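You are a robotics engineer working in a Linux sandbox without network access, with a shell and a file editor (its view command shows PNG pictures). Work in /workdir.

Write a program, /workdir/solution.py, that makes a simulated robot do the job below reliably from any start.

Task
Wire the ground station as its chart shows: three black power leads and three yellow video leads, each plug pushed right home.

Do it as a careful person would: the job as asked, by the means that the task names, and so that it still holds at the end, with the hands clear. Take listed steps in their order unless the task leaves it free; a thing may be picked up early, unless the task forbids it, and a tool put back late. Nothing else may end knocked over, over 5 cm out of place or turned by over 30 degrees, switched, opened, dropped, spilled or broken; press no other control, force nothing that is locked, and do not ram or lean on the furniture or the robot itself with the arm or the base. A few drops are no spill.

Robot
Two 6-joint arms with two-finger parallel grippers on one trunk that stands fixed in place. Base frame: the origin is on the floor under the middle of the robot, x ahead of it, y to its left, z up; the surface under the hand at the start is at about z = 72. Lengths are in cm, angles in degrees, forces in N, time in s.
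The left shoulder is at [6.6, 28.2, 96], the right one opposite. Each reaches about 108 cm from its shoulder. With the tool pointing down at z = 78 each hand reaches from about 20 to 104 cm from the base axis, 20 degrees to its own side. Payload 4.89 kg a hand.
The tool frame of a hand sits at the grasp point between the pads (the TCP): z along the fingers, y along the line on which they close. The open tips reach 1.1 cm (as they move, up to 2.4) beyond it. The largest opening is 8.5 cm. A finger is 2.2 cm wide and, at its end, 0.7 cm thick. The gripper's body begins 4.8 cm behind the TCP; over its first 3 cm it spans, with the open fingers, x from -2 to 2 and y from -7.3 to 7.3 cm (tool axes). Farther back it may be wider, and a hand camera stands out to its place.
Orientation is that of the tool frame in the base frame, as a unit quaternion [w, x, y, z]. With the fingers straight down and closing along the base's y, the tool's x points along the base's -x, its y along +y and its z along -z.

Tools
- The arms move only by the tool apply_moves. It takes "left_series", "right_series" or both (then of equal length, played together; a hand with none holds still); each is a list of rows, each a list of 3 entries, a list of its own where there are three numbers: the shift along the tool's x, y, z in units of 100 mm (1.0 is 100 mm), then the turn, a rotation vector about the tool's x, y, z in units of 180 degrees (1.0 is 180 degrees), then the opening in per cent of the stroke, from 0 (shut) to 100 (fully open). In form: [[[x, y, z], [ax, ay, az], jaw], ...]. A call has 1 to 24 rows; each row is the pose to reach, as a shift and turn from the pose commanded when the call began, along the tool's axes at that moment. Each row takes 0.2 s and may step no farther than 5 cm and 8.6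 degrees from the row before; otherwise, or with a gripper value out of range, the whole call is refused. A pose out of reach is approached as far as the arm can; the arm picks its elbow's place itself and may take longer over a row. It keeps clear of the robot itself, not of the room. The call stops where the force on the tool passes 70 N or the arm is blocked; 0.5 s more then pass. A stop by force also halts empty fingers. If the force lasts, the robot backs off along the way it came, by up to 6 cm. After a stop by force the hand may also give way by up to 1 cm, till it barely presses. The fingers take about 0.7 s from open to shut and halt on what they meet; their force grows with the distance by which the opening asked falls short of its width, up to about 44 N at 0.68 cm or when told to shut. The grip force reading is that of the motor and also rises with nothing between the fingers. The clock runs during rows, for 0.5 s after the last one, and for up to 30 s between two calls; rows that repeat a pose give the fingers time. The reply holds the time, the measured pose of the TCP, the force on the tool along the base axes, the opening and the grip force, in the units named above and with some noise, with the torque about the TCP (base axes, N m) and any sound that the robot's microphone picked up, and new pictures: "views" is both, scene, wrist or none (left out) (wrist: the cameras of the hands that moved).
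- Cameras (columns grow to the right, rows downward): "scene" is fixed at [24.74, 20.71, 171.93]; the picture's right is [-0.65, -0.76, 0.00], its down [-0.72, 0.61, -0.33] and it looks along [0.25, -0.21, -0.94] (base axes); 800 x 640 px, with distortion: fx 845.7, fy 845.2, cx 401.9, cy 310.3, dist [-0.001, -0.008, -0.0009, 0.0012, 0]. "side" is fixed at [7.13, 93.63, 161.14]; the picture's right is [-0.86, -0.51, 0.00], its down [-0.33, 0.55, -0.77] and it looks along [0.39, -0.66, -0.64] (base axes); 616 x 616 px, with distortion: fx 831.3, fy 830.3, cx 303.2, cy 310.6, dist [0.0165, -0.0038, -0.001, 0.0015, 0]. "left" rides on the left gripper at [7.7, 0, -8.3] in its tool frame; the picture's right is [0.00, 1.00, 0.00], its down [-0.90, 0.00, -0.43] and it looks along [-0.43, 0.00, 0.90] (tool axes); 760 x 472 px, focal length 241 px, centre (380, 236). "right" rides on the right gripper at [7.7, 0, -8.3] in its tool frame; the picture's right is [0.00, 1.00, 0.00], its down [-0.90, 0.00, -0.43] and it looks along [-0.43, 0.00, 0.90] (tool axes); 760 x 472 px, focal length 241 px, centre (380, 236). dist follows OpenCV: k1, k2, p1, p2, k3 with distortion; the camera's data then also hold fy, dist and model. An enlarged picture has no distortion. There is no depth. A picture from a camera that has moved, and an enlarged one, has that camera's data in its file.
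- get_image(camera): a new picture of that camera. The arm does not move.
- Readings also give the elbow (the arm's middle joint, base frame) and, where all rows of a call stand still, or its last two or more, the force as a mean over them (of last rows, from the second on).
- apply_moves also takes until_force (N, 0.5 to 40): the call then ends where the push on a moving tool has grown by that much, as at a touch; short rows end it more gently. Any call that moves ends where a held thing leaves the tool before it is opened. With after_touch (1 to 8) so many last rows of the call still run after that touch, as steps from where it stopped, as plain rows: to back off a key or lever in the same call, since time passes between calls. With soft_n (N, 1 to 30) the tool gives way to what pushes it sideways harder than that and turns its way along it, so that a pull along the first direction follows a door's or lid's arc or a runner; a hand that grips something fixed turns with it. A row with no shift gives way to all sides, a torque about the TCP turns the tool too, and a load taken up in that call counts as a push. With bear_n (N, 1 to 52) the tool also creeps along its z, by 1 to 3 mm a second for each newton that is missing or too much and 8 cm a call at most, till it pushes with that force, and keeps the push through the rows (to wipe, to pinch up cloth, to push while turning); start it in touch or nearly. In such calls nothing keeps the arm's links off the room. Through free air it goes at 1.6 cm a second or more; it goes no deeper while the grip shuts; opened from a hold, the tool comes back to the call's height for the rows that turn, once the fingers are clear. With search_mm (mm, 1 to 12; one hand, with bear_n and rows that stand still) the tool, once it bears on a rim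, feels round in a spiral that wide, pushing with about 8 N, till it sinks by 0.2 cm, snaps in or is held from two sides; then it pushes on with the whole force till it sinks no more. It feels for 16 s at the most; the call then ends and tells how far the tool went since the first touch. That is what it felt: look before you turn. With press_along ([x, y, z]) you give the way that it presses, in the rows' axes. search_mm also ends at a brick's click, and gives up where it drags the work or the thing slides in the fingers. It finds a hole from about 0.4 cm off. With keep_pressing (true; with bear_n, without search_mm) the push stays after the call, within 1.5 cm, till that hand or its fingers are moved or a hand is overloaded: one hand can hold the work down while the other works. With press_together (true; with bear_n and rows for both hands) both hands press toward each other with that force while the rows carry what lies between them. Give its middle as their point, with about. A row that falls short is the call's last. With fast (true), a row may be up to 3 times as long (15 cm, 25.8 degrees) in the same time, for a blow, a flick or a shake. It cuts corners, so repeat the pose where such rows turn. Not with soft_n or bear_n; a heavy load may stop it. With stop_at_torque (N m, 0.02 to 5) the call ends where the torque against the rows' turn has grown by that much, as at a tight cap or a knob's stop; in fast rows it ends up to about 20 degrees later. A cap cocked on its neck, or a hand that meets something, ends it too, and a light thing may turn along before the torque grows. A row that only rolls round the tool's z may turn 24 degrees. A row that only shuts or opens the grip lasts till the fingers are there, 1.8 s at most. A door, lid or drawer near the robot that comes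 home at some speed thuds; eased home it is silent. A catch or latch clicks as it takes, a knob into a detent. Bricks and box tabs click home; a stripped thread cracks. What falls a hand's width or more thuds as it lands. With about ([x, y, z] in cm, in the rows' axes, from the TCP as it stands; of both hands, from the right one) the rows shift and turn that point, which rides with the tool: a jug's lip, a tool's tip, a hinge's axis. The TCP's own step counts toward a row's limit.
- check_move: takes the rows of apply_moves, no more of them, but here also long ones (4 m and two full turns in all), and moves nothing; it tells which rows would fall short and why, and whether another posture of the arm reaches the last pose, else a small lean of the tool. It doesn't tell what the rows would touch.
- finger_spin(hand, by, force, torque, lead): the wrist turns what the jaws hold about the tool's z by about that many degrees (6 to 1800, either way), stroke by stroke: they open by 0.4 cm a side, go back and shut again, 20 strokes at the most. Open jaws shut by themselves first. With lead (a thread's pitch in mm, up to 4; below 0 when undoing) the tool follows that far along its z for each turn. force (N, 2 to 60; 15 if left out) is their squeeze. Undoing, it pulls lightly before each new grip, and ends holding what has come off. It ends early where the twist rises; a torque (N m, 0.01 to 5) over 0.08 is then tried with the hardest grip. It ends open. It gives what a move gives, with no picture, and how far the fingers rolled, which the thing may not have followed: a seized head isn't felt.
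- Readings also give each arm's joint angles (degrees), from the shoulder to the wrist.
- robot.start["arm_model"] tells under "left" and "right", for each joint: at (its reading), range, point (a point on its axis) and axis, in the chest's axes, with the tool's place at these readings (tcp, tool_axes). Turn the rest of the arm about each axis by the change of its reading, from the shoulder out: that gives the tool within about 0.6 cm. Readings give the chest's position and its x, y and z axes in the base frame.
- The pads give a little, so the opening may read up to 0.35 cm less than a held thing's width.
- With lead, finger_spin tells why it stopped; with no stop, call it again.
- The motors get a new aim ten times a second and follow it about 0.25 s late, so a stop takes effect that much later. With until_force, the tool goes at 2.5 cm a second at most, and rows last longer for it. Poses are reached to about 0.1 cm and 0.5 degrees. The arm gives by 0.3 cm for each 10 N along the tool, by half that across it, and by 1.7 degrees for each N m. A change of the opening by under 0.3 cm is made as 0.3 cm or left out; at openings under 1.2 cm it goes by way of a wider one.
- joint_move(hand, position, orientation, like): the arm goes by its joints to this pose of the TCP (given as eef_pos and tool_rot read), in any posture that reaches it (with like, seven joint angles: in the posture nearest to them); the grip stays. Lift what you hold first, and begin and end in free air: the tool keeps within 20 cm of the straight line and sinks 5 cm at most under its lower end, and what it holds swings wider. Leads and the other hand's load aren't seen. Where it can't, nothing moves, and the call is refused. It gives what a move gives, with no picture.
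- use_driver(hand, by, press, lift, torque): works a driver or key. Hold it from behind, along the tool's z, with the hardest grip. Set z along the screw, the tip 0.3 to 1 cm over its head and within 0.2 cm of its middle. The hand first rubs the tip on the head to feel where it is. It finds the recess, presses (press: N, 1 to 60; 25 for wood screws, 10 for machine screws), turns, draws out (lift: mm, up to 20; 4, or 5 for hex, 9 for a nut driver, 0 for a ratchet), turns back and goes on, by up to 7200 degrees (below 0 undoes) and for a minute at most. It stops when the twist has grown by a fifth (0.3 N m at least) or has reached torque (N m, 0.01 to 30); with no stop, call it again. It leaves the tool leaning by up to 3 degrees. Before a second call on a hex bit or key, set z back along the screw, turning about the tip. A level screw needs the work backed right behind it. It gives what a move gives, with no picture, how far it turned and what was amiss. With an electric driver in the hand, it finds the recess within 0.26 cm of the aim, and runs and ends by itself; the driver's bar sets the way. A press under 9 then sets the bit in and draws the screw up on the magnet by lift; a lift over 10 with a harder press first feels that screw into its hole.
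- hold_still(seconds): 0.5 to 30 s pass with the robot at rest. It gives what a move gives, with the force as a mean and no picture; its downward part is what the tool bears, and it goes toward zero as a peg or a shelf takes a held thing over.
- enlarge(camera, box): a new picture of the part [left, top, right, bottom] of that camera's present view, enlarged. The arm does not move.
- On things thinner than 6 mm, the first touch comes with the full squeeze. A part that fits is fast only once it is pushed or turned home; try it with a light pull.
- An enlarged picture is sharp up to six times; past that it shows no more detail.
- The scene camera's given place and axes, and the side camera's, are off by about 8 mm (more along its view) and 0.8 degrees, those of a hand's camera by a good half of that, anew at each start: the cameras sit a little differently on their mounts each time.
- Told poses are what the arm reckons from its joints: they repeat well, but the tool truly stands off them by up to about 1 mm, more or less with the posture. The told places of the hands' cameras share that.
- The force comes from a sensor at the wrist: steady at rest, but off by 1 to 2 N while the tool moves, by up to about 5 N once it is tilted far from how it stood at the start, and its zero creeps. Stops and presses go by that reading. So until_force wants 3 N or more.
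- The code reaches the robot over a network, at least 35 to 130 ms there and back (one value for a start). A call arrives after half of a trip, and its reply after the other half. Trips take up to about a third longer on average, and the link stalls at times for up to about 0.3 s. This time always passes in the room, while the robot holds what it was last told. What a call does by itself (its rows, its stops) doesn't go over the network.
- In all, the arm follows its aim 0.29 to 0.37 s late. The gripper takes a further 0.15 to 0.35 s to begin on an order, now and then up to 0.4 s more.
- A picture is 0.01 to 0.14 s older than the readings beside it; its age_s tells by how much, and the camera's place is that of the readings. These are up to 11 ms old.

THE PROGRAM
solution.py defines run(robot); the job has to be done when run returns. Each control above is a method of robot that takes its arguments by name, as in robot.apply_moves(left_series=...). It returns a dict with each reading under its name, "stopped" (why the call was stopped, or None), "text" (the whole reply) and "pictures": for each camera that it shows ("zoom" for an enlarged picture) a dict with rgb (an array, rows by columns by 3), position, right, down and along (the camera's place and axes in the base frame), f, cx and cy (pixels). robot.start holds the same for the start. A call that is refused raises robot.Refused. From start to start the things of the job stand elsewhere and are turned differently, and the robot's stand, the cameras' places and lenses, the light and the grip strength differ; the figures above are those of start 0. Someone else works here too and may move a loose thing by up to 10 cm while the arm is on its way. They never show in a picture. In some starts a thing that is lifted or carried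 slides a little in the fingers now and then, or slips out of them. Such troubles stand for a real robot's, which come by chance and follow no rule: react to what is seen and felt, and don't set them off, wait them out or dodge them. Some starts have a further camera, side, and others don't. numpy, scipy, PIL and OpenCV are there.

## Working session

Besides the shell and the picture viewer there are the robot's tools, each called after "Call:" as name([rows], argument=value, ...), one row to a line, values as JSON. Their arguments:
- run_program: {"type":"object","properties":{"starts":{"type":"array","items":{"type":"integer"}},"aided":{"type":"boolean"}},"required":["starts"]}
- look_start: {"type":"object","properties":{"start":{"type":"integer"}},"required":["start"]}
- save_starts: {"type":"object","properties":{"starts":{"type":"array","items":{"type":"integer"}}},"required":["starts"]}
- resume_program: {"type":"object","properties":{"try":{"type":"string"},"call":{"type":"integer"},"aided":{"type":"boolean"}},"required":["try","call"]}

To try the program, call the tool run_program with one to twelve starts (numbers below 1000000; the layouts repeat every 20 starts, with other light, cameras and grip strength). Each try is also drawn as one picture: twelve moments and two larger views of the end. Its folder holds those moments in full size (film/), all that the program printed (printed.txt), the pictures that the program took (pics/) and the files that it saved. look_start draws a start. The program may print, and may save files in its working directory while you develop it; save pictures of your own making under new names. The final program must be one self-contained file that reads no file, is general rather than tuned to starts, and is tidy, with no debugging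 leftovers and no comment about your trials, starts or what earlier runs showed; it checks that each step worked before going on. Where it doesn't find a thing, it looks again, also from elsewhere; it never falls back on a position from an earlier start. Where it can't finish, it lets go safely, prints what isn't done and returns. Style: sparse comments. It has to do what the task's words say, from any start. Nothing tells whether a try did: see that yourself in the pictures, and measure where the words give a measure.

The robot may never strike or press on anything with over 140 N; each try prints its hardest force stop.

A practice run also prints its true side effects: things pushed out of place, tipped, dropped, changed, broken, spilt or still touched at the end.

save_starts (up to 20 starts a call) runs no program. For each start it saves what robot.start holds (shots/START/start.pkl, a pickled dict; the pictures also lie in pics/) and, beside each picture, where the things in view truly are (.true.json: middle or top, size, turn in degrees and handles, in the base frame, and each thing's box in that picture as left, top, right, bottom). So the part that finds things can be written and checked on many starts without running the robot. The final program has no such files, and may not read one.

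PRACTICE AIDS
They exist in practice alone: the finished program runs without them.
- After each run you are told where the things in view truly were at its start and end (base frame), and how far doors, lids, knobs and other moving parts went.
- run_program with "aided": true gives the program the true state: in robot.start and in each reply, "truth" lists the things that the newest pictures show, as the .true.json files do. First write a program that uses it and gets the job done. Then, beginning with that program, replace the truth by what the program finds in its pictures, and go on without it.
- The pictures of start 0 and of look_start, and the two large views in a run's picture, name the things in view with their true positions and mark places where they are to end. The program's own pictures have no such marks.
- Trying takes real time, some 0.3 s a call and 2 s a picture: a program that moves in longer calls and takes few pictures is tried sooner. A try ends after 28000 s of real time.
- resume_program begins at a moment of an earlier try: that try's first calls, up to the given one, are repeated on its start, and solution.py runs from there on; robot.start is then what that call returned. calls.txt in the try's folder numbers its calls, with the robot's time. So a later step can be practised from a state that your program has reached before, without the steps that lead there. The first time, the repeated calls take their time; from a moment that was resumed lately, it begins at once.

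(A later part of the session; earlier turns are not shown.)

View /workdir/dev/m0.png

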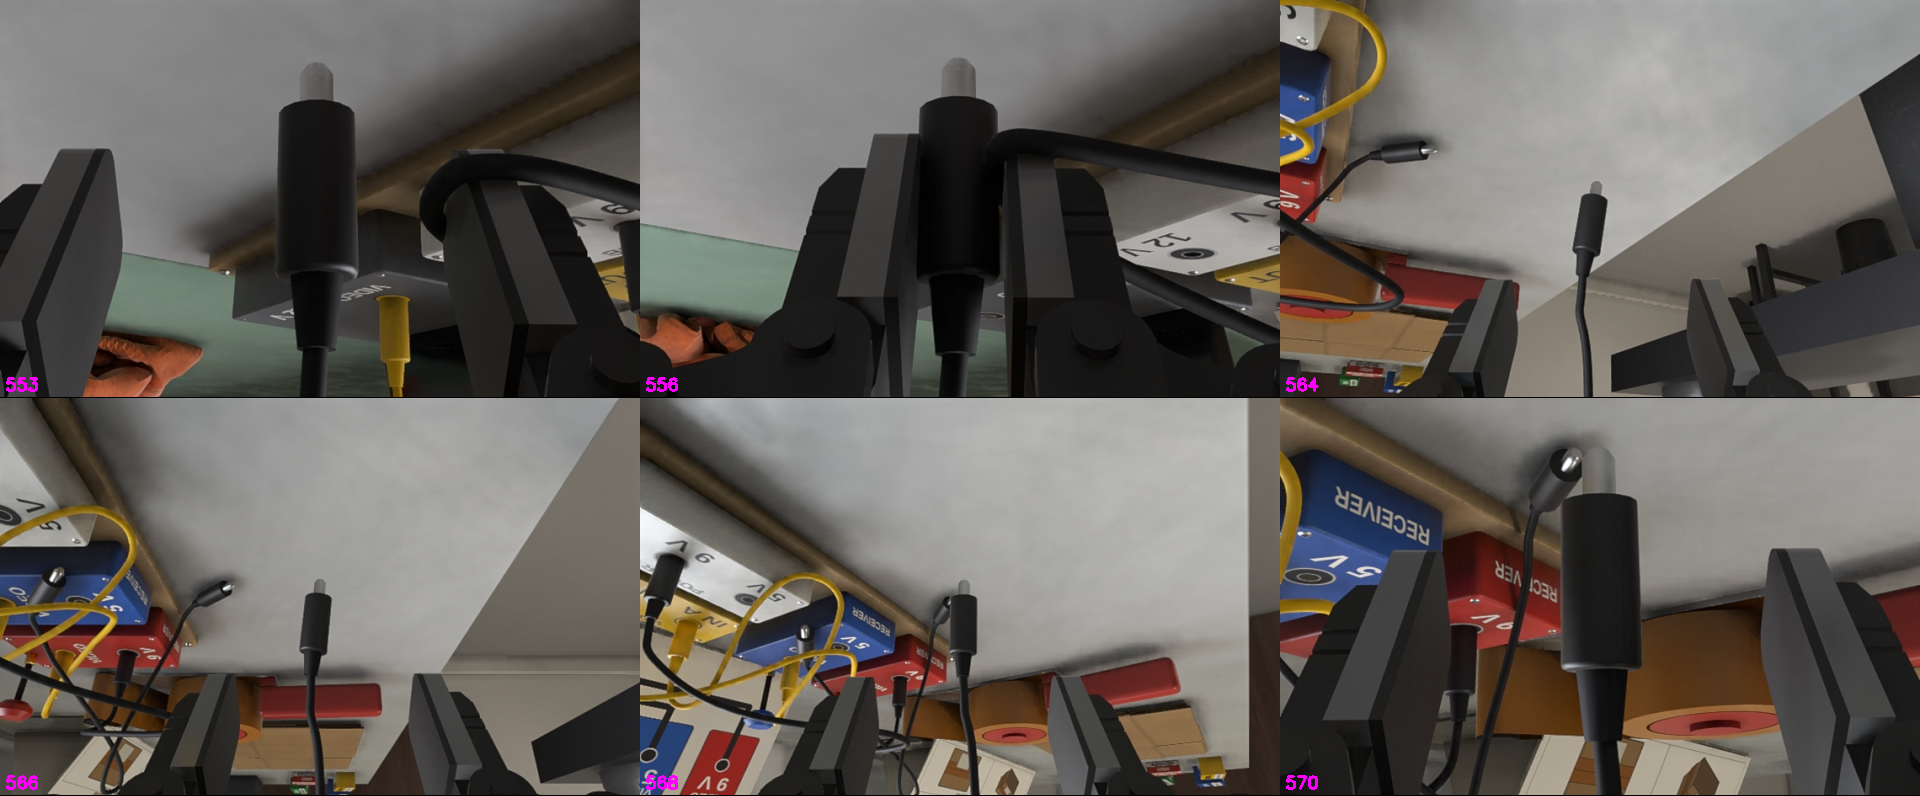

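```bash
cd /workdir/dev && grep -n "def check_grasp" -A16 parts/e_job.py && grep -n "def seat" -A52 parts/e_job.py && grep -n "def side_by_side" -A4 parts/e_job.py && grep -n "def unplug" -A7 parts/e_job.py && grep -n "def spot" -A3 parts/e_job.py
```

```text
344:    def check_grasp(self, hand, kind, view, least_score=0.8):
345-        """Follows a plug that has slid in the fingers; False if it can no longer be pushed home."""
346-        pose = self.arms.pose(hand)
347-        plug, sight = self.held[hand].carried(pose), Sight(view, kind)
348-        slides = np.arange(-1.0, 1.5, 0.05)
349-        scores = sight.score(plug.shoulder + slides[:, None] * plug.axis, plug.axis, 0.1, FRONT)
350-        plug = refine(Plug(plug.at(slides[np.argmax(scores)]), plug.axis), [sight],
351-                      [plug.axis, pose[1][:, 1]], [], FRONT, (0.12, 0.08))
352-        dev('grasp', hand, plug.within(pose).shoulder - grasp(slant(self.held[hand])).shoulder, plug.score, self.arms.width(hand))  #DEV
353-        if plug.score > least_score:
354-            self.held[hand] = plug.within(pose)
355-        return 0.15 < (self.held[hand].shoulder - FINGER_CORNER) @ self.held[hand].axis < 1.5
356-
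357-    def aside(self, hand, lead):
358-        """Where a hand waits with its plug while the other one works at its socket."""
359-        offset = self.board.axes @ [lead.trail, SIDE[hand] * 19, 13]
360-        return self.holding(hand, self.socket(OTHER[hand], lead) + offset, 50)
362:    def seat(self, hand, lead):
363-        arms, name, socket = self.arms, getattr(lead, hand), self.socket(hand, lead)
364-
365-        def above(height, x=0.0, y=0.0):
366-            shoulder = socket + self.board.axes @ [x, y, PIN[lead.kind] + height]
367-            return self.holding(hand, shoulder, 12)
368-
369-        def sweep(reach, height):
370-            """Circles over the socket, clear of the aerials, so that no cord stays under the plug."""
371-            angle = np.arange(0, 13, 0.6)
372-            radius = np.minimum(angle / 6, 1) * reach
373-            x = np.minimum(radius * np.cos(angle), 0.4 if SOCKETS[name][0] > 5 else reach)
374-            way = [above(*p) for p in zip(np.maximum(0.6 - angle / 8, height), x, radius * np.sin(angle))]
375-            if not arms.play({hand: way}, until_force=5):
376-                arms.go(hand, arms.shifted(hand, 0.2 * UP))
377-            arms.go(hand, above(0.25), speed=4)
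378-
379-        arms.go(hand, above(9, lead.trail), above(6.5, lead.trail), above(6.5, -1), speed=16)
380-        for attempt, search in enumerate((5, 8, 10, 12)):
381-            arms.go(hand, above(4, -1), above(1.2), speed=12)
382-            view = arms.zoom(hand, socket + UP * 2, 3.2)
383-            if not self.check_grasp(hand, lead.kind, view, 0.5 if attempt else 0.8):
384-                break
385-            seen = find_socket(view, self.boards[hand], name)
386-            dev('socket', name, None if seen is None else seen - socket)  #DEV
387-            if seen is not None and np.linalg.norm(seen - socket) < 0.35:
388-                socket = seen
389-            if seen is None or attempt:
390-                sweep(1.8, 0.1)
391-            else:
392-                sweep(1.3, 0.25)
393-            snapped = arms.push_in(hand, above(0)[0][2], search)
394-            dev('pushed', self.held[hand].carried(arms.pose(hand)).shoulder - socket, snapped)  #DEV
395-            if snapped:
396-                self.release(hand, 2.8)
397-                gap = self.inspect(hand, socket, lead.kind)
398-                dev('gap', name, gap)  #DEV
399-                if gap is None or gap < HOME_GAP:
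400-                    self.seated.add(name)
401-                    return self.park(hand)
402-                self.draw_out(hand, socket + UP * gap)
403-            else:
404-                arms.go(hand, self.raised(hand, 6.5), speed=6)
405-        self.held[hand] = None
406-        raise Trouble(f"the plug did not go into {name}")
407-
408-    def inspect(self, hand, socket, kind):
409-        """A standing plug's gap; as a cord may be in the way, a doubtful one is measured twice."""
410-        def measure():
411-            return standing_gap(self.arms.zoom(hand, socket + UP * 2, 3), socket, kind)
412-
413-        gap = measure()
414-        if gap is not None and -0.13 < gap < HOME_GAP:
256:    def side_by_side(self):
257-        self.arms.move({h: [self.raised(h, 14), self.holding(h, self.spot(SIDE[h] * 10, 18), 70)]
258-                        for h in HANDS}, 18)
259-
260-    def retake(self, hand, kind):
438:    def unplug(self, hand, lead):
439-        socket = self.socket(hand, lead)
440-        self.face(hand, socket)
441-        self.seated.discard(getattr(lead, hand))
442-        self.draw_out(hand, socket)
443-        self.arms.go(hand, self.raised(hand, 14), speed=14)
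444-
445-    def recheck(self):
33:    def spot(self, aside=0.0, height=2.5):
34-        """Places round the point before the board where plugs are taken as they hang."""
35-        return self.board.at(-15, np.clip(-self.board.origin[1], -10, 10) + aside, height)
36-
```

```bash
cd /workdir; ls; ls dev dev/parts; cmp solution.py dev/final_v3.py && echo same; wc -l solution.py
```

```text
__pycache__
dev
pics
runs
shots
solution.py
start0
dev:
build.sh
c_plug_old.py
cal_015_start12.pkl
cal_015_start13.pkl
cal_015_start14.pkl
cal_015_start15.pkl
cal_015_start16.pkl
cal_015_start17.pkl
cal_015_start18.pkl
cal_015_start19.pkl
cal_015_start21.pkl
cal_015_start22.pkl
cal_015_start24.pkl
cal_015_start27.pkl
cal_020_start14.pkl
cal_020_start16.pkl
cal_020_start19.pkl
cal_020_start20.pkl
cal_020_start23.pkl
cal_020_start25.pkl
cal_020_start26.pkl
cal_020_start27.pkl
cal_020_start34.pkl
cal_020_start36.pkl
cal_020_start39.pkl
cal_020_start5.pkl
cal_023_start20.pkl
cal_023_start28.pkl
cal_023_start29.pkl
cal_023_start30.pkl
cal_023_start31.pkl
cal_023_start32.pkl
cal_023_start33.pkl
cal_023_start35.pkl
cal_023_start37.pkl
cal_023_start39.pkl
cal_023_start40.pkl
cal_023_start59.pkl
cal_025_start100.pkl
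cal_025_start102.pkl
cal_025_start105.pkl
cal_025_start106.pkl
cal_025_start107.pkl
cal_025_start110.pkl
cal_025_start111.pkl
cal_025_start113.pkl
cal_025_start115.pkl
cal_025_start117.pkl
cal_025_start118.pkl
cal_025_start119.pkl
cal_027_start201.pkl
cal_027_start203.pkl
cal_027_start204.pkl
cal_027_start208.pkl
cal_027_start209.pkl
cal_027_start212.pkl
cal_027_start214.pkl
cal_027_start216.pkl
cal_027_start226.pkl
cal_027_start231.pkl
cal_027_start235.pkl
cal_027_start237.pkl
cal_028_start19946.pkl
cal_028_start255073.pkl
cal_028_start31427.pkl
cal_028_start4099.pkl
cal_028_start48300.pkl
cal_028_start530771.pkl
cal_028_start640884.pkl
cal_028_start66810.pkl
cal_028_start70317.pkl
cal_028_start7162.pkl
cal_028_start812358.pkl
cal_028_start90545.pkl
cal_032_start11217.pkl
cal_032_start13333.pkl
cal_032_start15549.pkl
cal_032_start17768.pkl
cal_032_start19992.pkl
cal_032_start22118.pkl
cal_032_start24407.pkl
cal_032_start3306.pkl
cal_032_start5526.pkl
cal_032_start7702.pkl
cal_032_start8845.pkl
cal_032_start9100.pkl
cal_033_start108955.pkl
cal_033_start120276.pkl
cal_033_start131599.pkl
cal_033_start142926.pkl
cal_033_start154242.pkl
cal_033_start165565.pkl
cal_033_start41021.pkl
cal_033_start52343.pkl
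cal_033_start63664.pkl
cal_033_start74990.pkl
cal_033_start86311.pkl
cal_033_start97634.pkl
cal_037_start201785.pkl
cal_037_start213040.pkl
cal_037_start224362.pkl
cal_037_start235686.pkl
cal_037_start246907.pkl
cal_037_start258228.pkl
cal_037_start269549.pkl
cal_037_start270872.pkl
cal_037_start282193.pkl
cal_037_start293417.pkl
cal_037_start304738.pkl
cal_037_start316065.pkl
charts.py
chk.py
chk28.py
common.py
e1.py
eg.py
eg2.py
eh.py
eh2.py
ev.py
f1.py
feat.py
fin.py
final_v1.py
final_v2.py
final_v3.py
fo.py
g1.py
g2.npy
g2.py
grasps.pkl
gset.py
ih.pkl
ih.py
ins.pkl
ins.py
ins2.py
lab.pkl
lab.py
lev.py
lev_power_base.pkl
lev_power_new.pkl
lev_power_old.pkl
lev_power_swing.pkl
lev_video_base.pkl
lev_video_new.pkl
lev_video_old.pkl
lev_video_swing.pkl
lg.sh
lib0.py
lset.py
lsh.py
ly.py
lying.pkl
m0.png
m1.png
m2.png
m3.png
m4.png
mk.py
mo.py
mont.py
mont2.py
mont3.py
odd.sh
parts
parts_v1
parts_v2
parts_v3
parts_v4
parts_v5
parts_v6
parts_v6b
parts_v7
parts_v8
pz.py
res.py
res2.py
scan.py
scan1.txt
scan2.py
scan2.txt
scan3.txt
seat1.txt
seatscan.py
sel.py
sh.py
sn_a.py
sn_b.py
sn_c.py
snip.py
sub.py
t1.py
t2.py
t3.py
t4.py
t5.py
t6.py
t7.py
t8.py
t9.py
tr.py
train.pkl
train.py
tri.py
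x1.py
x2.py
x3.py
x4.py
x5.py
zh.py
zl.py

dev/parts:
a_head.py
b_view.py
c_board.py
c_plug.py
d_arms.py
e_job.py
z_rec.py
same
1246 solution.py
```

```bash
cd /workdir/dev; cat parts/e_job.py
```

```text
def grasp(degrees):
    """A plug in the tool frame, fit for pushing in: at a slant to the fingers and clear of their tips."""
    axis = turn([0, np.radians(degrees), 0]) @ UP
    through = 1.88 * UP
    return Plug(through + axis * ((FINGER_CORNER - through) @ axis + 0.5), axis)


def slant(plug):
    return np.degrees(np.arctan2(plug.axis[0], plug.axis[2]))


GRASP = grasp(30)
PICKED = Plug([BODY / 2, 0.0, FINGER_CORNER[2] - 0.3], [1.0, 0.0, 0.0])
DROP = 34.0
HOME_GAP = 0.09
# Among cords the hand goes this slowly, so that it stops before a snagged one lifts its plugs.
CREEP = 1.6
SURVEY = ((0, 0, 16), (70, 10, 16), (45, 35, 16), (0, 35, 9), (-45, 35, 16), (-70, 10, 16))
Choice = namedtuple("Choice", "merit plug room")


class Job:
    def __init__(self, robot):
        self.arms = Arms(robot)
        self.board = None
        self.boards = {}
        self.held = dict.fromkeys(HANDS)
        self.seated = set()
        self.missed = []

    def spot(self, aside=0.0, height=2.5):
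        """Places round the point before the board where plugs are taken as they hang."""
        return self.board.at(-15, np.clip(-self.board.origin[1], -10, 10) + aside, height)

    def axes(self, hand, out, lean=0.0, axis=-UP):
        """Tool axes with the camera turned `out` degrees to the hand's own side."""
        return tool_axes(self.board.yaw - SIDE[hand] * out, lean, axis)

    def holding(self, hand, shoulder, out, plug=None, axis=-UP, back=0.0):
        """The pose that puts a plug in the hand at `shoulder`, pointing along `axis`."""
        plug = plug or self.held[hand] or GRASP
        axes = self.axes(hand, out, slant(plug), axis)
        return shoulder - axes @ (plug.shoulder + [0, 0, back]), axes

    def trailing(self, hand, place, out):
        """The pose that holds a plug near level, its cord hanging down from `place`.

        A sharper bend would leave a kink in the cord.
        """
        plug = self.held[hand] or PICKED
        axes = self.axes(hand, out, slant(plug) - 67)
        return place - axes @ plug.at(-BODY - RELIEF) + 3.8 * self.axes(hand, out)[:, 0], axes

    def raised(self, hand, height):
        return self.arms.shifted(hand, UP * max(0.0, self.board.origin[2] + height - self.arms.pose(hand)[0][2]))

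    def socket(self, hand, lead):
        return self.boards[hand].at(*SOCKETS[getattr(lead, hand)])

    def holds(self, hand):
        return self.arms.opening[hand] == 0 and self.arms.width(hand) > 0.2

    def park(self, *hands):
        goals = {}
        for hand in hands:
            home = self.board.at(-18, SIDE[hand] * 45, 30), self.axes(hand, 0)
            x, _, z = self.board.local(self.arms.pose(hand)[0])
            if x > -8 and z < 16 and self.seated:
                self.rise(hand, 18)
            if np.linalg.norm(self.arms.pose(hand)[0] - home[0]) > 2:
                goals[hand] = [self.raised(hand, 18), home]
        try:
            if goals:
                self.arms.move(goals)
        except OutOfReach:
            for hand, poses in goals.items():
                self.arms.unfold(hand, poses[-1])

    def rise(self, hand, height):
        """Lifts the hand out of the cords, stepping aside if one of them holds it back."""
        arms = self.arms
        floor = arms.pose(hand)[0][2]
        for aside in (11, -18, 18, -11):
            if arms.feel(hand, self.raised(hand, height), 4, CREEP):
                return
            arms.go(hand, arms.shifted(hand, UP * max(-2.5, floor - arms.pose(hand)[0][2])), speed=8)
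            arms.feel(hand, arms.shifted(hand, SIDE[hand] * aside * self.board.axes[:, 1]), 4.5)
        arms.go(hand, self.raised(hand, height), speed=8)

    def release(self, hand, opening):
        self.held[hand] = None
        self.arms.grip(hand, opening)
        self.arms.go(hand, self.arms.shifted(hand, -5.5 * self.arms.pose(hand)[1][:, 2]))

    def find_board(self):
        pictures = self.arms.robot.start["pictures"]
        score, self.board = guess_board([View(pictures[c]) for c in ("scene",) + HANDS])
        if score < 0.5:
            self.park(*HANDS)
            score, self.board = guess_board([self.arms.look(c) for c in ("scene",) + HANDS])
        self.park(*HANDS)
        for hand in HANDS:
            self.survey(hand)

    def survey(self, hand):
        """Measures the board and the camera's mount, in this hand's own reckoning."""
        views, sightings = [], []
        for _ in range(3):
            for out, lean, distance in SURVEY:
                axes = self.axes(hand, out, lean)
                self.arms.go(hand, (self.board.at(1, SIDE[hand] * 2) - axes @ [5.2, 0, distance], axes))
                view = self.arms.look(hand)
                seen = sight_sockets(view, settle_board(view, self.board))
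                if len(seen) >= 4:
                    views.append(view)
                    sightings.append(seen)
            if len(views) >= 4:
                board, mount, misfit = calibrate(views, sightings, self.board)
                dev('survey', hand, [len(s) for s in sightings], board.origin, board.yaw, misfit)  #DEV
                if misfit < 0.4:
                    self.board = self.boards[hand] = board
                    self.arms.mount[hand] = mount
                    note('cal', mount=self.arms.mount, boards={h: (b.origin, b.yaw) for h, b in self.boards.items()})  #DEV
                    return self.park(hand)
            self.board = guess_board(views + [self.arms.look("scene")])[1]
        raise Trouble("the sockets were not found")

    def failures(self, plug):
        return sum(np.linalg.norm(plug.middle - p) < 1.2 for p in self.missed)

    def plugs_on_table(self, hand, kind, view, xs, ys):
        board = self.boards[hand]
        sights = {"video": Sight(view, "video"), "power": ShadowSight(view)}
        rated = []
        for plug in lying_plugs(sights[kind], board.grid(xs, ys, PLUG_RADIUS - PANEL_HEIGHT)):
            x, forward = board.local(plug.middle)[0], abs(plug.axis @ board.axes[:, 0])
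            cramped = np.clip(x + 1.2 * forward + 2.1 * np.sqrt(1 - forward ** 2) - BOARD_FRONT + 0.3, 0, 1)
            left, right = crowding(plug, sights.values())
            merit = 2.5 * min(plug.score, 0.8) - 1 - 0.75 * (left + right) - cramped - 0.25 * self.failures(plug)
            if kind == "power" and x > -12 and plug.score > 0.6:
                # The loops of the front row will hang over this place later.
                merit += 0.55
            rated.append(Choice(merit, plug, np.cross(UP, plug.axis) * (1 if left < right else -1)))
        rated.sort(key=lambda choice: -choice.merit)
        dev('table', [(round(m, 2), round(p.score, 2), board.local(p.middle)[:2]) for m, p, _ in rated[:4]])  #DEV
        return rated

    def choose_plug(self, kind):
        first = "left" if kind == "video" else "right"
        rated = []
        for hand, y, factor in ((first, -5, 2.0), (OTHER[first], 20, 1.7), (first, 12, 1.5), (first, 28, 1.3)):
            y *= SIDE[hand]
            self.park(OTHER[hand])
            self.arms.opening[hand] = 5.0
            self.arms.go(hand, self.raised(hand, 18), (self.board.at(-8, y, 22), self.axes(hand, 0, -10)))
            view = self.arms.zoom(hand, self.board.at(-16, y, -PANEL_HEIGHT), factor)
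            xs, ys = np.arange(-29, BOARD_FRONT, 0.2), y + np.arange(-30, 30, 0.2)
            rated += self.plugs_on_table(hand, kind, view, xs, ys)
            if any(choice.merit > 0.6 for choice in rated):
                break
        if not rated:
            raise Trouble(f"no {kind} plug is in view")
        return max(rated, key=lambda choice: choice.merit)

    def over(self, plug, height):
        axes = tool_axes(np.degrees(np.arctan2(-plug.axis[1], -plug.axis[0])), 0)
        return plug.middle + UP * (PICKED.middle[2] + height), axes

    def look_closer(self, kind, choice):
        """Brings the hand that suits a lying plug over it; gives that hand and the plug as seen from there."""
        for second_look in (False, True):
            plug = choice.plug
            hand = "right" if plug.axis[1] < 0 else "left"
            self.park(OTHER[hand])
            self.arms.opening[hand] = 5.0
            self.arms.go(hand, self.raised(hand, 18), self.over(plug, 12))
            x, y, _ = self.boards[hand].local(plug.middle)
            span = np.arange(-5, 5, 0.15)
            rated = self.plugs_on_table(hand, kind, self.arms.zoom(hand, plug.middle, 3), x + span, y + span)
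            for seen in rated:
                if np.linalg.norm(seen.plug.middle - plug.middle) < 1.0 and seen.plug.axis @ plug.axis > 0.9:
                    return hand, seen
            self.missed.append(plug.middle)
            if not rated:
                break
            if second_look and len(self.missed) > 2:
                # Where the pictures keep disagreeing, the fingers have to tell.
                return hand, choice
            choice = rated[0]
        raise Trouble("the plug is not where it was seen")

    def pinch(self, hand, plug, opening, leeway):
        """Lowers the fingers to the table and shuts them; False if they land on something."""
        arms = self.arms
        arms.opening[hand] = opening
        arms.go(hand, self.over(plug, 5))
        arms.go(hand, self.over(plug, 2), speed=12)
        arms.feel(hand, self.over(plug, 0), 6)
        if arms.pose(hand)[0][2] > self.over(plug, leeway)[0][2]:
            return False
        arms.grip(hand, 0)
        dev('pinched', hand, self.board.local(plug.middle), arms.width(hand))  #DEV
        return True

    def drag_clear(self, hand, plug, room):
        """Pulls a hemmed-in plug into the open by its cord."""
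        cord = Plug(plug.at(-4.0 - 1.5 * (self.failures(plug) % 3)) + 0.35 * room - 0.15 * UP, plug.axis)
        x, y, z = self.board.local(plug.middle + 4.5 * room + 3.5 * plug.axis)
        goal = Plug(cord.shoulder + self.board.at(np.clip(x, -23, -9), y, z) - plug.middle, plug.axis)
        if self.pinch(hand, cord, 1.6, 0.5):
            self.arms.play(self.arms.plan({hand: [self.over(cord, 2), self.over(goal, 2), self.over(goal, 0.6)]}, 10))
        self.release(hand, 2.0)

    def pick(self, kind):
        arms = self.arms
        hand, (_, plug, room) = self.look_closer(kind, self.choose_plug(kind))
        shut = self.pinch(hand, plug, 2.3, 0.25)
        if not shut or not 0.9 < arms.width(hand) < 1.45:
            hemmed_in = arms.width(hand) > 0.9
            self.release(hand, 2.3)
            if hemmed_in:
                self.drag_clear(hand, plug, room)
            self.missed.append(plug.middle)
            raise Trouble("the fingers did not close on one plug")
        # Drawn out lengthwise, a lead does not lift others that lie across it.
        y = np.clip(self.board.local(plug.middle)[1] + SIDE[hand] * 16, -16, 16)
        arms.go(hand, self.over(plug, 2.5), speed=10)
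        if not arms.feel(hand, self.trailing(hand, self.board.at(-13, y, 18), 80), 3.5 + self.failures(plug), CREEP):
            if self.holds(hand):
                arms.go(hand, self.over(plug, 2.5), self.over(plug, 0.8), speed=10)
            self.release(hand, 3.0)
            self.rise(hand, 18)
            self.missed.append(plug.middle)
            raise Trouble("the lead was held back")
        self.missed = []
        # It may be threaded through another lead's loop, which falls away only once it is lifted right out.
        arms.go(hand, self.dangling(hand, rise=15), gently=True)
        arms.go(hand, self.dangling(hand), gently=True)

    def dangling(self, hand, out=60, rise=0.0):
        """The pose at which the lead's other plug hangs at the spot."""
        return self.trailing(hand, self.spot() + UP * (DROP + rise), out)

    def hand_over(self, holder, kind):
        arms, taker = self.arms, OTHER[holder]
        self.park(taker)
        if np.linalg.norm(arms.pose(holder)[0] - self.dangling(holder)[0]) > 2:
            self.rise(holder, 44)
            arms.go(holder, self.dangling(holder), gently=True)
        arms.opening[taker] = 5.0
        arms.go(taker, *(self.holding(taker, self.spot(), 110, back=back) for back in (22, 12)))
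        self.take(taker, kind)

    def side_by_side(self):
        self.arms.move({h: [self.raised(h, 14), self.holding(h, self.spot(SIDE[h] * 10, 18), 70)]
                        for h in HANDS}, 18)

    def retake(self, hand, kind):
        """Lets this hand's plug hang from the other hand, and takes it anew."""
        holder = OTHER[hand]
        self.side_by_side()
        self.arms.move({holder: [self.dangling(holder)],
                        hand: [self.holding(hand, self.spot(SIDE[hand], 6), 70)]}, 16)
        self.release(hand, 5.0)
        self.take(hand, kind)

    def toward(self, hand, plug, out=60):
        """By how many degrees a hanging plug's pin points toward the hand."""
        return np.degrees(np.arctan2(plug.axis @ self.axes(hand, out)[:, 0], -plug.axis[2]))

    def grasp_for(self, hand, plug, out=60, lean=36):
        """The grasp at which the hand leans clear of the cord that the plug hangs from."""
        toward = self.toward(hand, plug, out)
        return grasp(max(min(np.clip(lean + toward, 15, 44), 60 + toward), 0))

    def watch(self, hand, kind, guess, reach):
        sights = []
        for out in (120, 90, 60):
            hold = self.grasp_for(hand, guess, out)
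            self.arms.go(hand, self.holding(hand, guess.shoulder, out, hold, guess.axis, reach + 2.5))
            if not sights:
                self.arms.wait(3.0)
            sights.append(Sight(self.arms.zoom(hand, guess.middle, 12 / reach), kind))
        if not self.holds(OTHER[hand]):
            raise Trouble("the lead slipped")
        plug = hanging_plug(sights, guess.middle, reach)
        if plug is not None: dev('hanging', hand, self.board.local(plug.shoulder), plug.axis, [s.score(plug.shoulder, plug.axis)[0] for s in sights])  #DEV
        if plug is not None: note('hanging', shoulder=plug.shoulder, axis=plug.axis, middle=guess.middle, reach=reach, kind=kind)  #DEV
        return sights, plug

    def present(self, holder, plug):
        """Raises a crooked plug and turns its pin away from the free hand; gives its new pose."""
        away = -self.axes(OTHER[holder], 60)[:, 0]
        wanted = np.degrees(np.arctan2(np.cross(plug.axis, away)[2], plug.axis @ away))
        out = np.clip(60 - SIDE[holder] * wanted, -10, 140)
        offset = plug.shoulder - self.spot()
        rise = np.clip(9 - offset[2], 0, 8)
        self.arms.go(holder, self.dangling(holder, out, rise), gently=True)
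        return Plug(offset, plug.axis).carried((self.spot() + rise * UP, about_z(SIDE[holder] * (60 - out))))

    def take(self, hand, kind):
        guess, reach, lean, presented = Plug(self.spot(), -UP), 5.5, 36, False
        for attempt in range(6):
            sights, plug = self.watch(hand, kind, guess, reach)
            if plug is None or plug.score < 0.45:
                if plug is not None:
                    guess = Plug(guess.shoulder + (plug.middle - guess.middle) * [0.5, 0.5, 0.9], guess.axis)
                if reach > 6 and not presented:
                    guess, presented = self.present(OTHER[hand], guess), True
                reach = 7.5
                continue
            if tangled(sights, plug):
                break
            if not presented and (angle_between(plug.axis, -UP) > 26 or self.toward(hand, plug) > 12):
                guess, presented = self.present(OTHER[hand], plug), True
                continue
            steady = min(s.score(plug.shoulder, plug.axis)[0] for s in sights) > 0.5
            if steady or attempt:
                if self.close_on(hand, kind, plug, sights, self.grasp_for(hand, plug, lean=lean)):
                    return
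                lean = 44
        self.stretch_out(OTHER[hand])
        raise Trouble("the hanging plug could not be taken")

    def close_on(self, hand, kind, plug, sights, hold):
        arms = self.arms
        arms.go(hand, *(self.holding(hand, plug.shoulder, 60, hold, plug.axis, back) for back in (4, 0)), speed=12)
        near = Sight(arms.zoom(hand, plug.middle, 4), kind)
        now = refine(plug, [near], near.view.axes.T[:2], [], reaches=(0.4, 0.25, 0.12))
        dev('close', 'slant', slant(hold), 'toward', self.toward(hand, plug), near.score(plug.shoulder, plug.axis), now.shoulder - plug.shoulder, now.score)  #DEV
        if now.score > 0.25 and np.linalg.norm(now.shoulder - plug.shoulder) < 0.3:
            plug = refine(plug, sights + [near], np.eye(3), np.eye(3)[:2])
            arms.go(hand, self.holding(hand, plug.shoulder, 60, hold, plug.axis))
            arms.grip(hand, 0)
            if abs(arms.width(hand) - 2 * PLUG_RADIUS) < 0.2:
                self.held[hand] = hold
                if self.check_grasp(hand, kind, arms.zoom(hand, plug.middle, 4)):
                    return True
        self.release(hand, 5.0)
        return False

    def check_grasp(self, hand, kind, view, least_score=0.8):
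        """Follows a plug that has slid in the fingers; False if it can no longer be pushed home."""
        pose = self.arms.pose(hand)
        plug, sight = self.held[hand].carried(pose), Sight(view, kind)
        slides = np.arange(-1.0, 1.5, 0.05)
        scores = sight.score(plug.shoulder + slides[:, None] * plug.axis, plug.axis, 0.1, FRONT)
        plug = refine(Plug(plug.at(slides[np.argmax(scores)]), plug.axis), [sight],
                      [plug.axis, pose[1][:, 1]], [], FRONT, (0.12, 0.08))
        dev('grasp', hand, plug.within(pose).shoulder - grasp(slant(self.held[hand])).shoulder, plug.score, self.arms.width(hand))  #DEV
        if plug.score > least_score:
            self.held[hand] = plug.within(pose)
        return 0.15 < (self.held[hand].shoulder - FINGER_CORNER) @ self.held[hand].axis < 1.5

    def aside(self, hand, lead):
        """Where a hand waits with its plug while the other one works at its socket."""
        offset = self.board.axes @ [lead.trail, SIDE[hand] * 19, 13]
        return self.holding(hand, self.socket(OTHER[hand], lead) + offset, 50)

    def seat(self, hand, lead):
        arms, name, socket = self.arms, getattr(lead, hand), self.socket(hand, lead)

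        def above(height, x=0.0, y=0.0):
            shoulder = socket + self.board.axes @ [x, y, PIN[lead.kind] + height]
            return self.holding(hand, shoulder, 12)

        def sweep(reach, height):
            """Circles over the socket, clear of the aerials, so that no cord stays under the plug."""
            angle = np.arange(0, 13, 0.6)
            radius = np.minimum(angle / 6, 1) * reach
            x = np.minimum(radius * np.cos(angle), 0.4 if SOCKETS[name][0] > 5 else reach)
            way = [above(*p) for p in zip(np.maximum(0.6 - angle / 8, height), x, radius * np.sin(angle))]
            if not arms.play({hand: way}, until_force=5):
                arms.go(hand, arms.shifted(hand, 0.2 * UP))
            arms.go(hand, above(0.25), speed=4)

        arms.go(hand, above(9, lead.trail), above(6.5, lead.trail), above(6.5, -1), speed=16)
        for attempt, search in enumerate((5, 8, 10, 12)):
            arms.go(hand, above(4, -1), above(1.2), speed=12)
            view = arms.zoom(hand, socket + UP * 2, 3.2)
            if not self.check_grasp(hand, lead.kind, view, 0.5 if attempt else 0.8):
                break
            seen = find_socket(view, self.boards[hand], name)
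            dev('socket', name, None if seen is None else seen - socket)  #DEV
            if seen is not None and np.linalg.norm(seen - socket) < 0.35:
                socket = seen
            if seen is None or attempt:
                sweep(1.8, 0.1)
            else:
                sweep(1.3, 0.25)
            snapped = arms.push_in(hand, above(0)[0][2], search)
            dev('pushed', self.held[hand].carried(arms.pose(hand)).shoulder - socket, snapped)  #DEV
            if snapped:
                self.release(hand, 2.8)
                gap = self.inspect(hand, socket, lead.kind)
                dev('gap', name, gap)  #DEV
                if gap is None or gap < HOME_GAP:
                    self.seated.add(name)
                    return self.park(hand)
                self.draw_out(hand, socket + UP * gap)
            else:
                arms.go(hand, self.raised(hand, 6.5), speed=6)
        self.held[hand] = None
        raise Trouble(f"the plug did not go into {name}")

    def inspect(self, hand, socket, kind):
        """A standing plug's gap; as a cord may be in the way, a doubtful one is measured twice."""
        def measure():
            return standing_gap(self.arms.zoom(hand, socket + UP * 2, 3), socket, kind)

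        gap = measure()
        if gap is not None and -0.13 < gap < HOME_GAP:
            return gap
        dev('doubt', gap)  #DEV
        self.rise(hand, 18)
        self.face(hand, socket)
        return measure()

    def draw_out(self, hand, shoulder):
        arms = self.arms
        arms.go(hand, *(self.holding(hand, shoulder, 12, back=b) for b in (3, 0)), speed=10)
        arms.grip(hand, 0)
        pops = arms.sounds["pop"]
        arms.go(hand, self.holding(hand, shoulder + UP * 3, 12), speed=4)
        arms.sounds["pop"] = pops
        if not self.holds(hand):
            raise Trouble("the plug could not be drawn out")
        self.held[hand] = GRASP

    def face(self, hand, socket):
        """Brings the open hand to where it sees a socket and can take its plug."""
        self.arms.opening[hand] = 2.8
        self.arms.go(hand, self.raised(hand, 18), self.holding(hand, socket + UP * 10, 12, back=8))
        self.arms.go(hand, self.holding(hand, socket, 12, back=5.5), speed=14)

    def unplug(self, hand, lead):
        socket = self.socket(hand, lead)
        self.face(hand, socket)
        self.seated.discard(getattr(lead, hand))
        self.draw_out(hand, socket)
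        self.arms.go(hand, self.raised(hand, 14), speed=14)

    def recheck(self):
        """Looks at every seated plug, and pushes in again those that have come loose."""
        for lead in WIRING:
            for hand in HANDS:
                name, socket = getattr(lead, hand), self.socket(hand, lead)
                if name in self.seated:
                    self.face(hand, socket)
                    gap = self.inspect(hand, socket, lead.kind)
                    dev('recheck', name, gap)  #DEV
                    if gap is None or gap > 2 * HOME_GAP:
                        self.seated.discard(name)
                        if gap is not None:
                            self.draw_out(hand, socket + UP * gap)
                            self.seat(hand, lead)
                    self.park(hand)

    def stretch_out(self, hand):
        """Lays a hanging lead along the table, its plugs apart."""
        self.park(OTHER[hand])
        way = ((-10, 38), (-10, 28), (10, 3 - PANEL_HEIGHT))
        self.arms.go(hand, *(self.trailing(hand, self.board.at(-14, SIDE[hand] * y, z), 85) for y, z in way), speed=14)
        self.release(hand, 4.0)

    def lay_down(self):
        holders = [h for h in HANDS if self.holds(h)]
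        self.park(*(h for h in HANDS if h not in holders))
        if len(holders) == 2:
            self.side_by_side()
        goals = {}
        for hand in holders:
            y = np.clip(self.board.local(self.arms.pose(hand)[0])[1], -18, 18)
            goals[hand] = [self.raised(hand, 14)] + [
                self.holding(hand, self.board.at(-12, y, z), 70) for z in (10, 1.5 - PANEL_HEIGHT)]
        if goals:
            self.arms.move(goals, 14)
        for hand in holders:
            self.release(hand, 4.0)
        self.park(*HANDS)

    def advance(self, lead):
        """Does the next step for one lead, from whatever state it is in."""
        for hand in HANDS:
            if not self.holds(hand) or abs(self.arms.width(hand) - 2 * PLUG_RADIUS) > 0.25:
                self.held[hand] = None
        holders = [h for h in HANDS if self.holds(h)]
        loose = [h for h in HANDS if getattr(lead, h) not in self.seated]
        poor = [h for h in loose if self.held[h] is None]
        if len(loose) == 1:
            hand, other = loose[0], OTHER[loose[0]]
            if not poor:
                self.park(other)
                return self.seat(hand, lead)
            if hand in holders:
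                self.arms.go(hand, self.raised(hand, 12), self.aside(hand, lead), speed=14)
            else:
                self.park(hand)
            self.unplug(other, lead)
        elif not holders:
            self.pick(lead.kind)
        elif len(holders) == 1:
            self.hand_over(holders[0], lead.kind)
        elif poor:
            self.retake(poor[0], lead.kind)
        else:
            first, second = lead.first, OTHER[lead.first]
            start = self.socket(first, lead) + self.board.axes @ [lead.trail, 0, 13]
            self.side_by_side()
            self.arms.move({first: [self.holding(first, start, 12)], second: [self.aside(second, lead)]}, 16)
            self.seat(first, lead)

    def wired(self, lead):
        return lead.left in self.seated and lead.right in self.seated

    def attempt(self, step, *arguments):
        try:
            step(*arguments)
            return True
        except Trouble as trouble:
            dev('TROUBLE', step.__name__, trouble)  #DEV
            print(f"{step.__name__}: {trouble}")
            self.arms.wait(1.0)
            return False

    def wire(self, lead):
        dev('LEAD', *lead[:3])  #DEV
        troubles = 0
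        while not self.wired(lead) and troubles < 8:
            troubles += not self.attempt(self.advance, lead)
        self.attempt(self.lay_down) or self.attempt(self.lay_down)
        self.arms.look("scene")  #DEV

    def wire_all(self):
        turns = Counter()
        while todo := [lead for lead in WIRING if not self.wired(lead) and turns[lead] < 3]:
            turns[todo[0]] += 1
            self.wire(todo[0])
            if self.arms.sounds.pop("pop", 0):
                self.attempt(self.recheck)
                self.attempt(self.lay_down)


def run(robot):
    robot = Rec(robot)  #DEV
    job = Job(robot)
    if job.attempt(job.find_board) or job.attempt(job.find_board):
        job.wire_all()
    for lead in WIRING:
        if not job.wired(lead):
            print(f"Not done: the {lead.kind} lead from {lead.left} to {lead.right}.")
```

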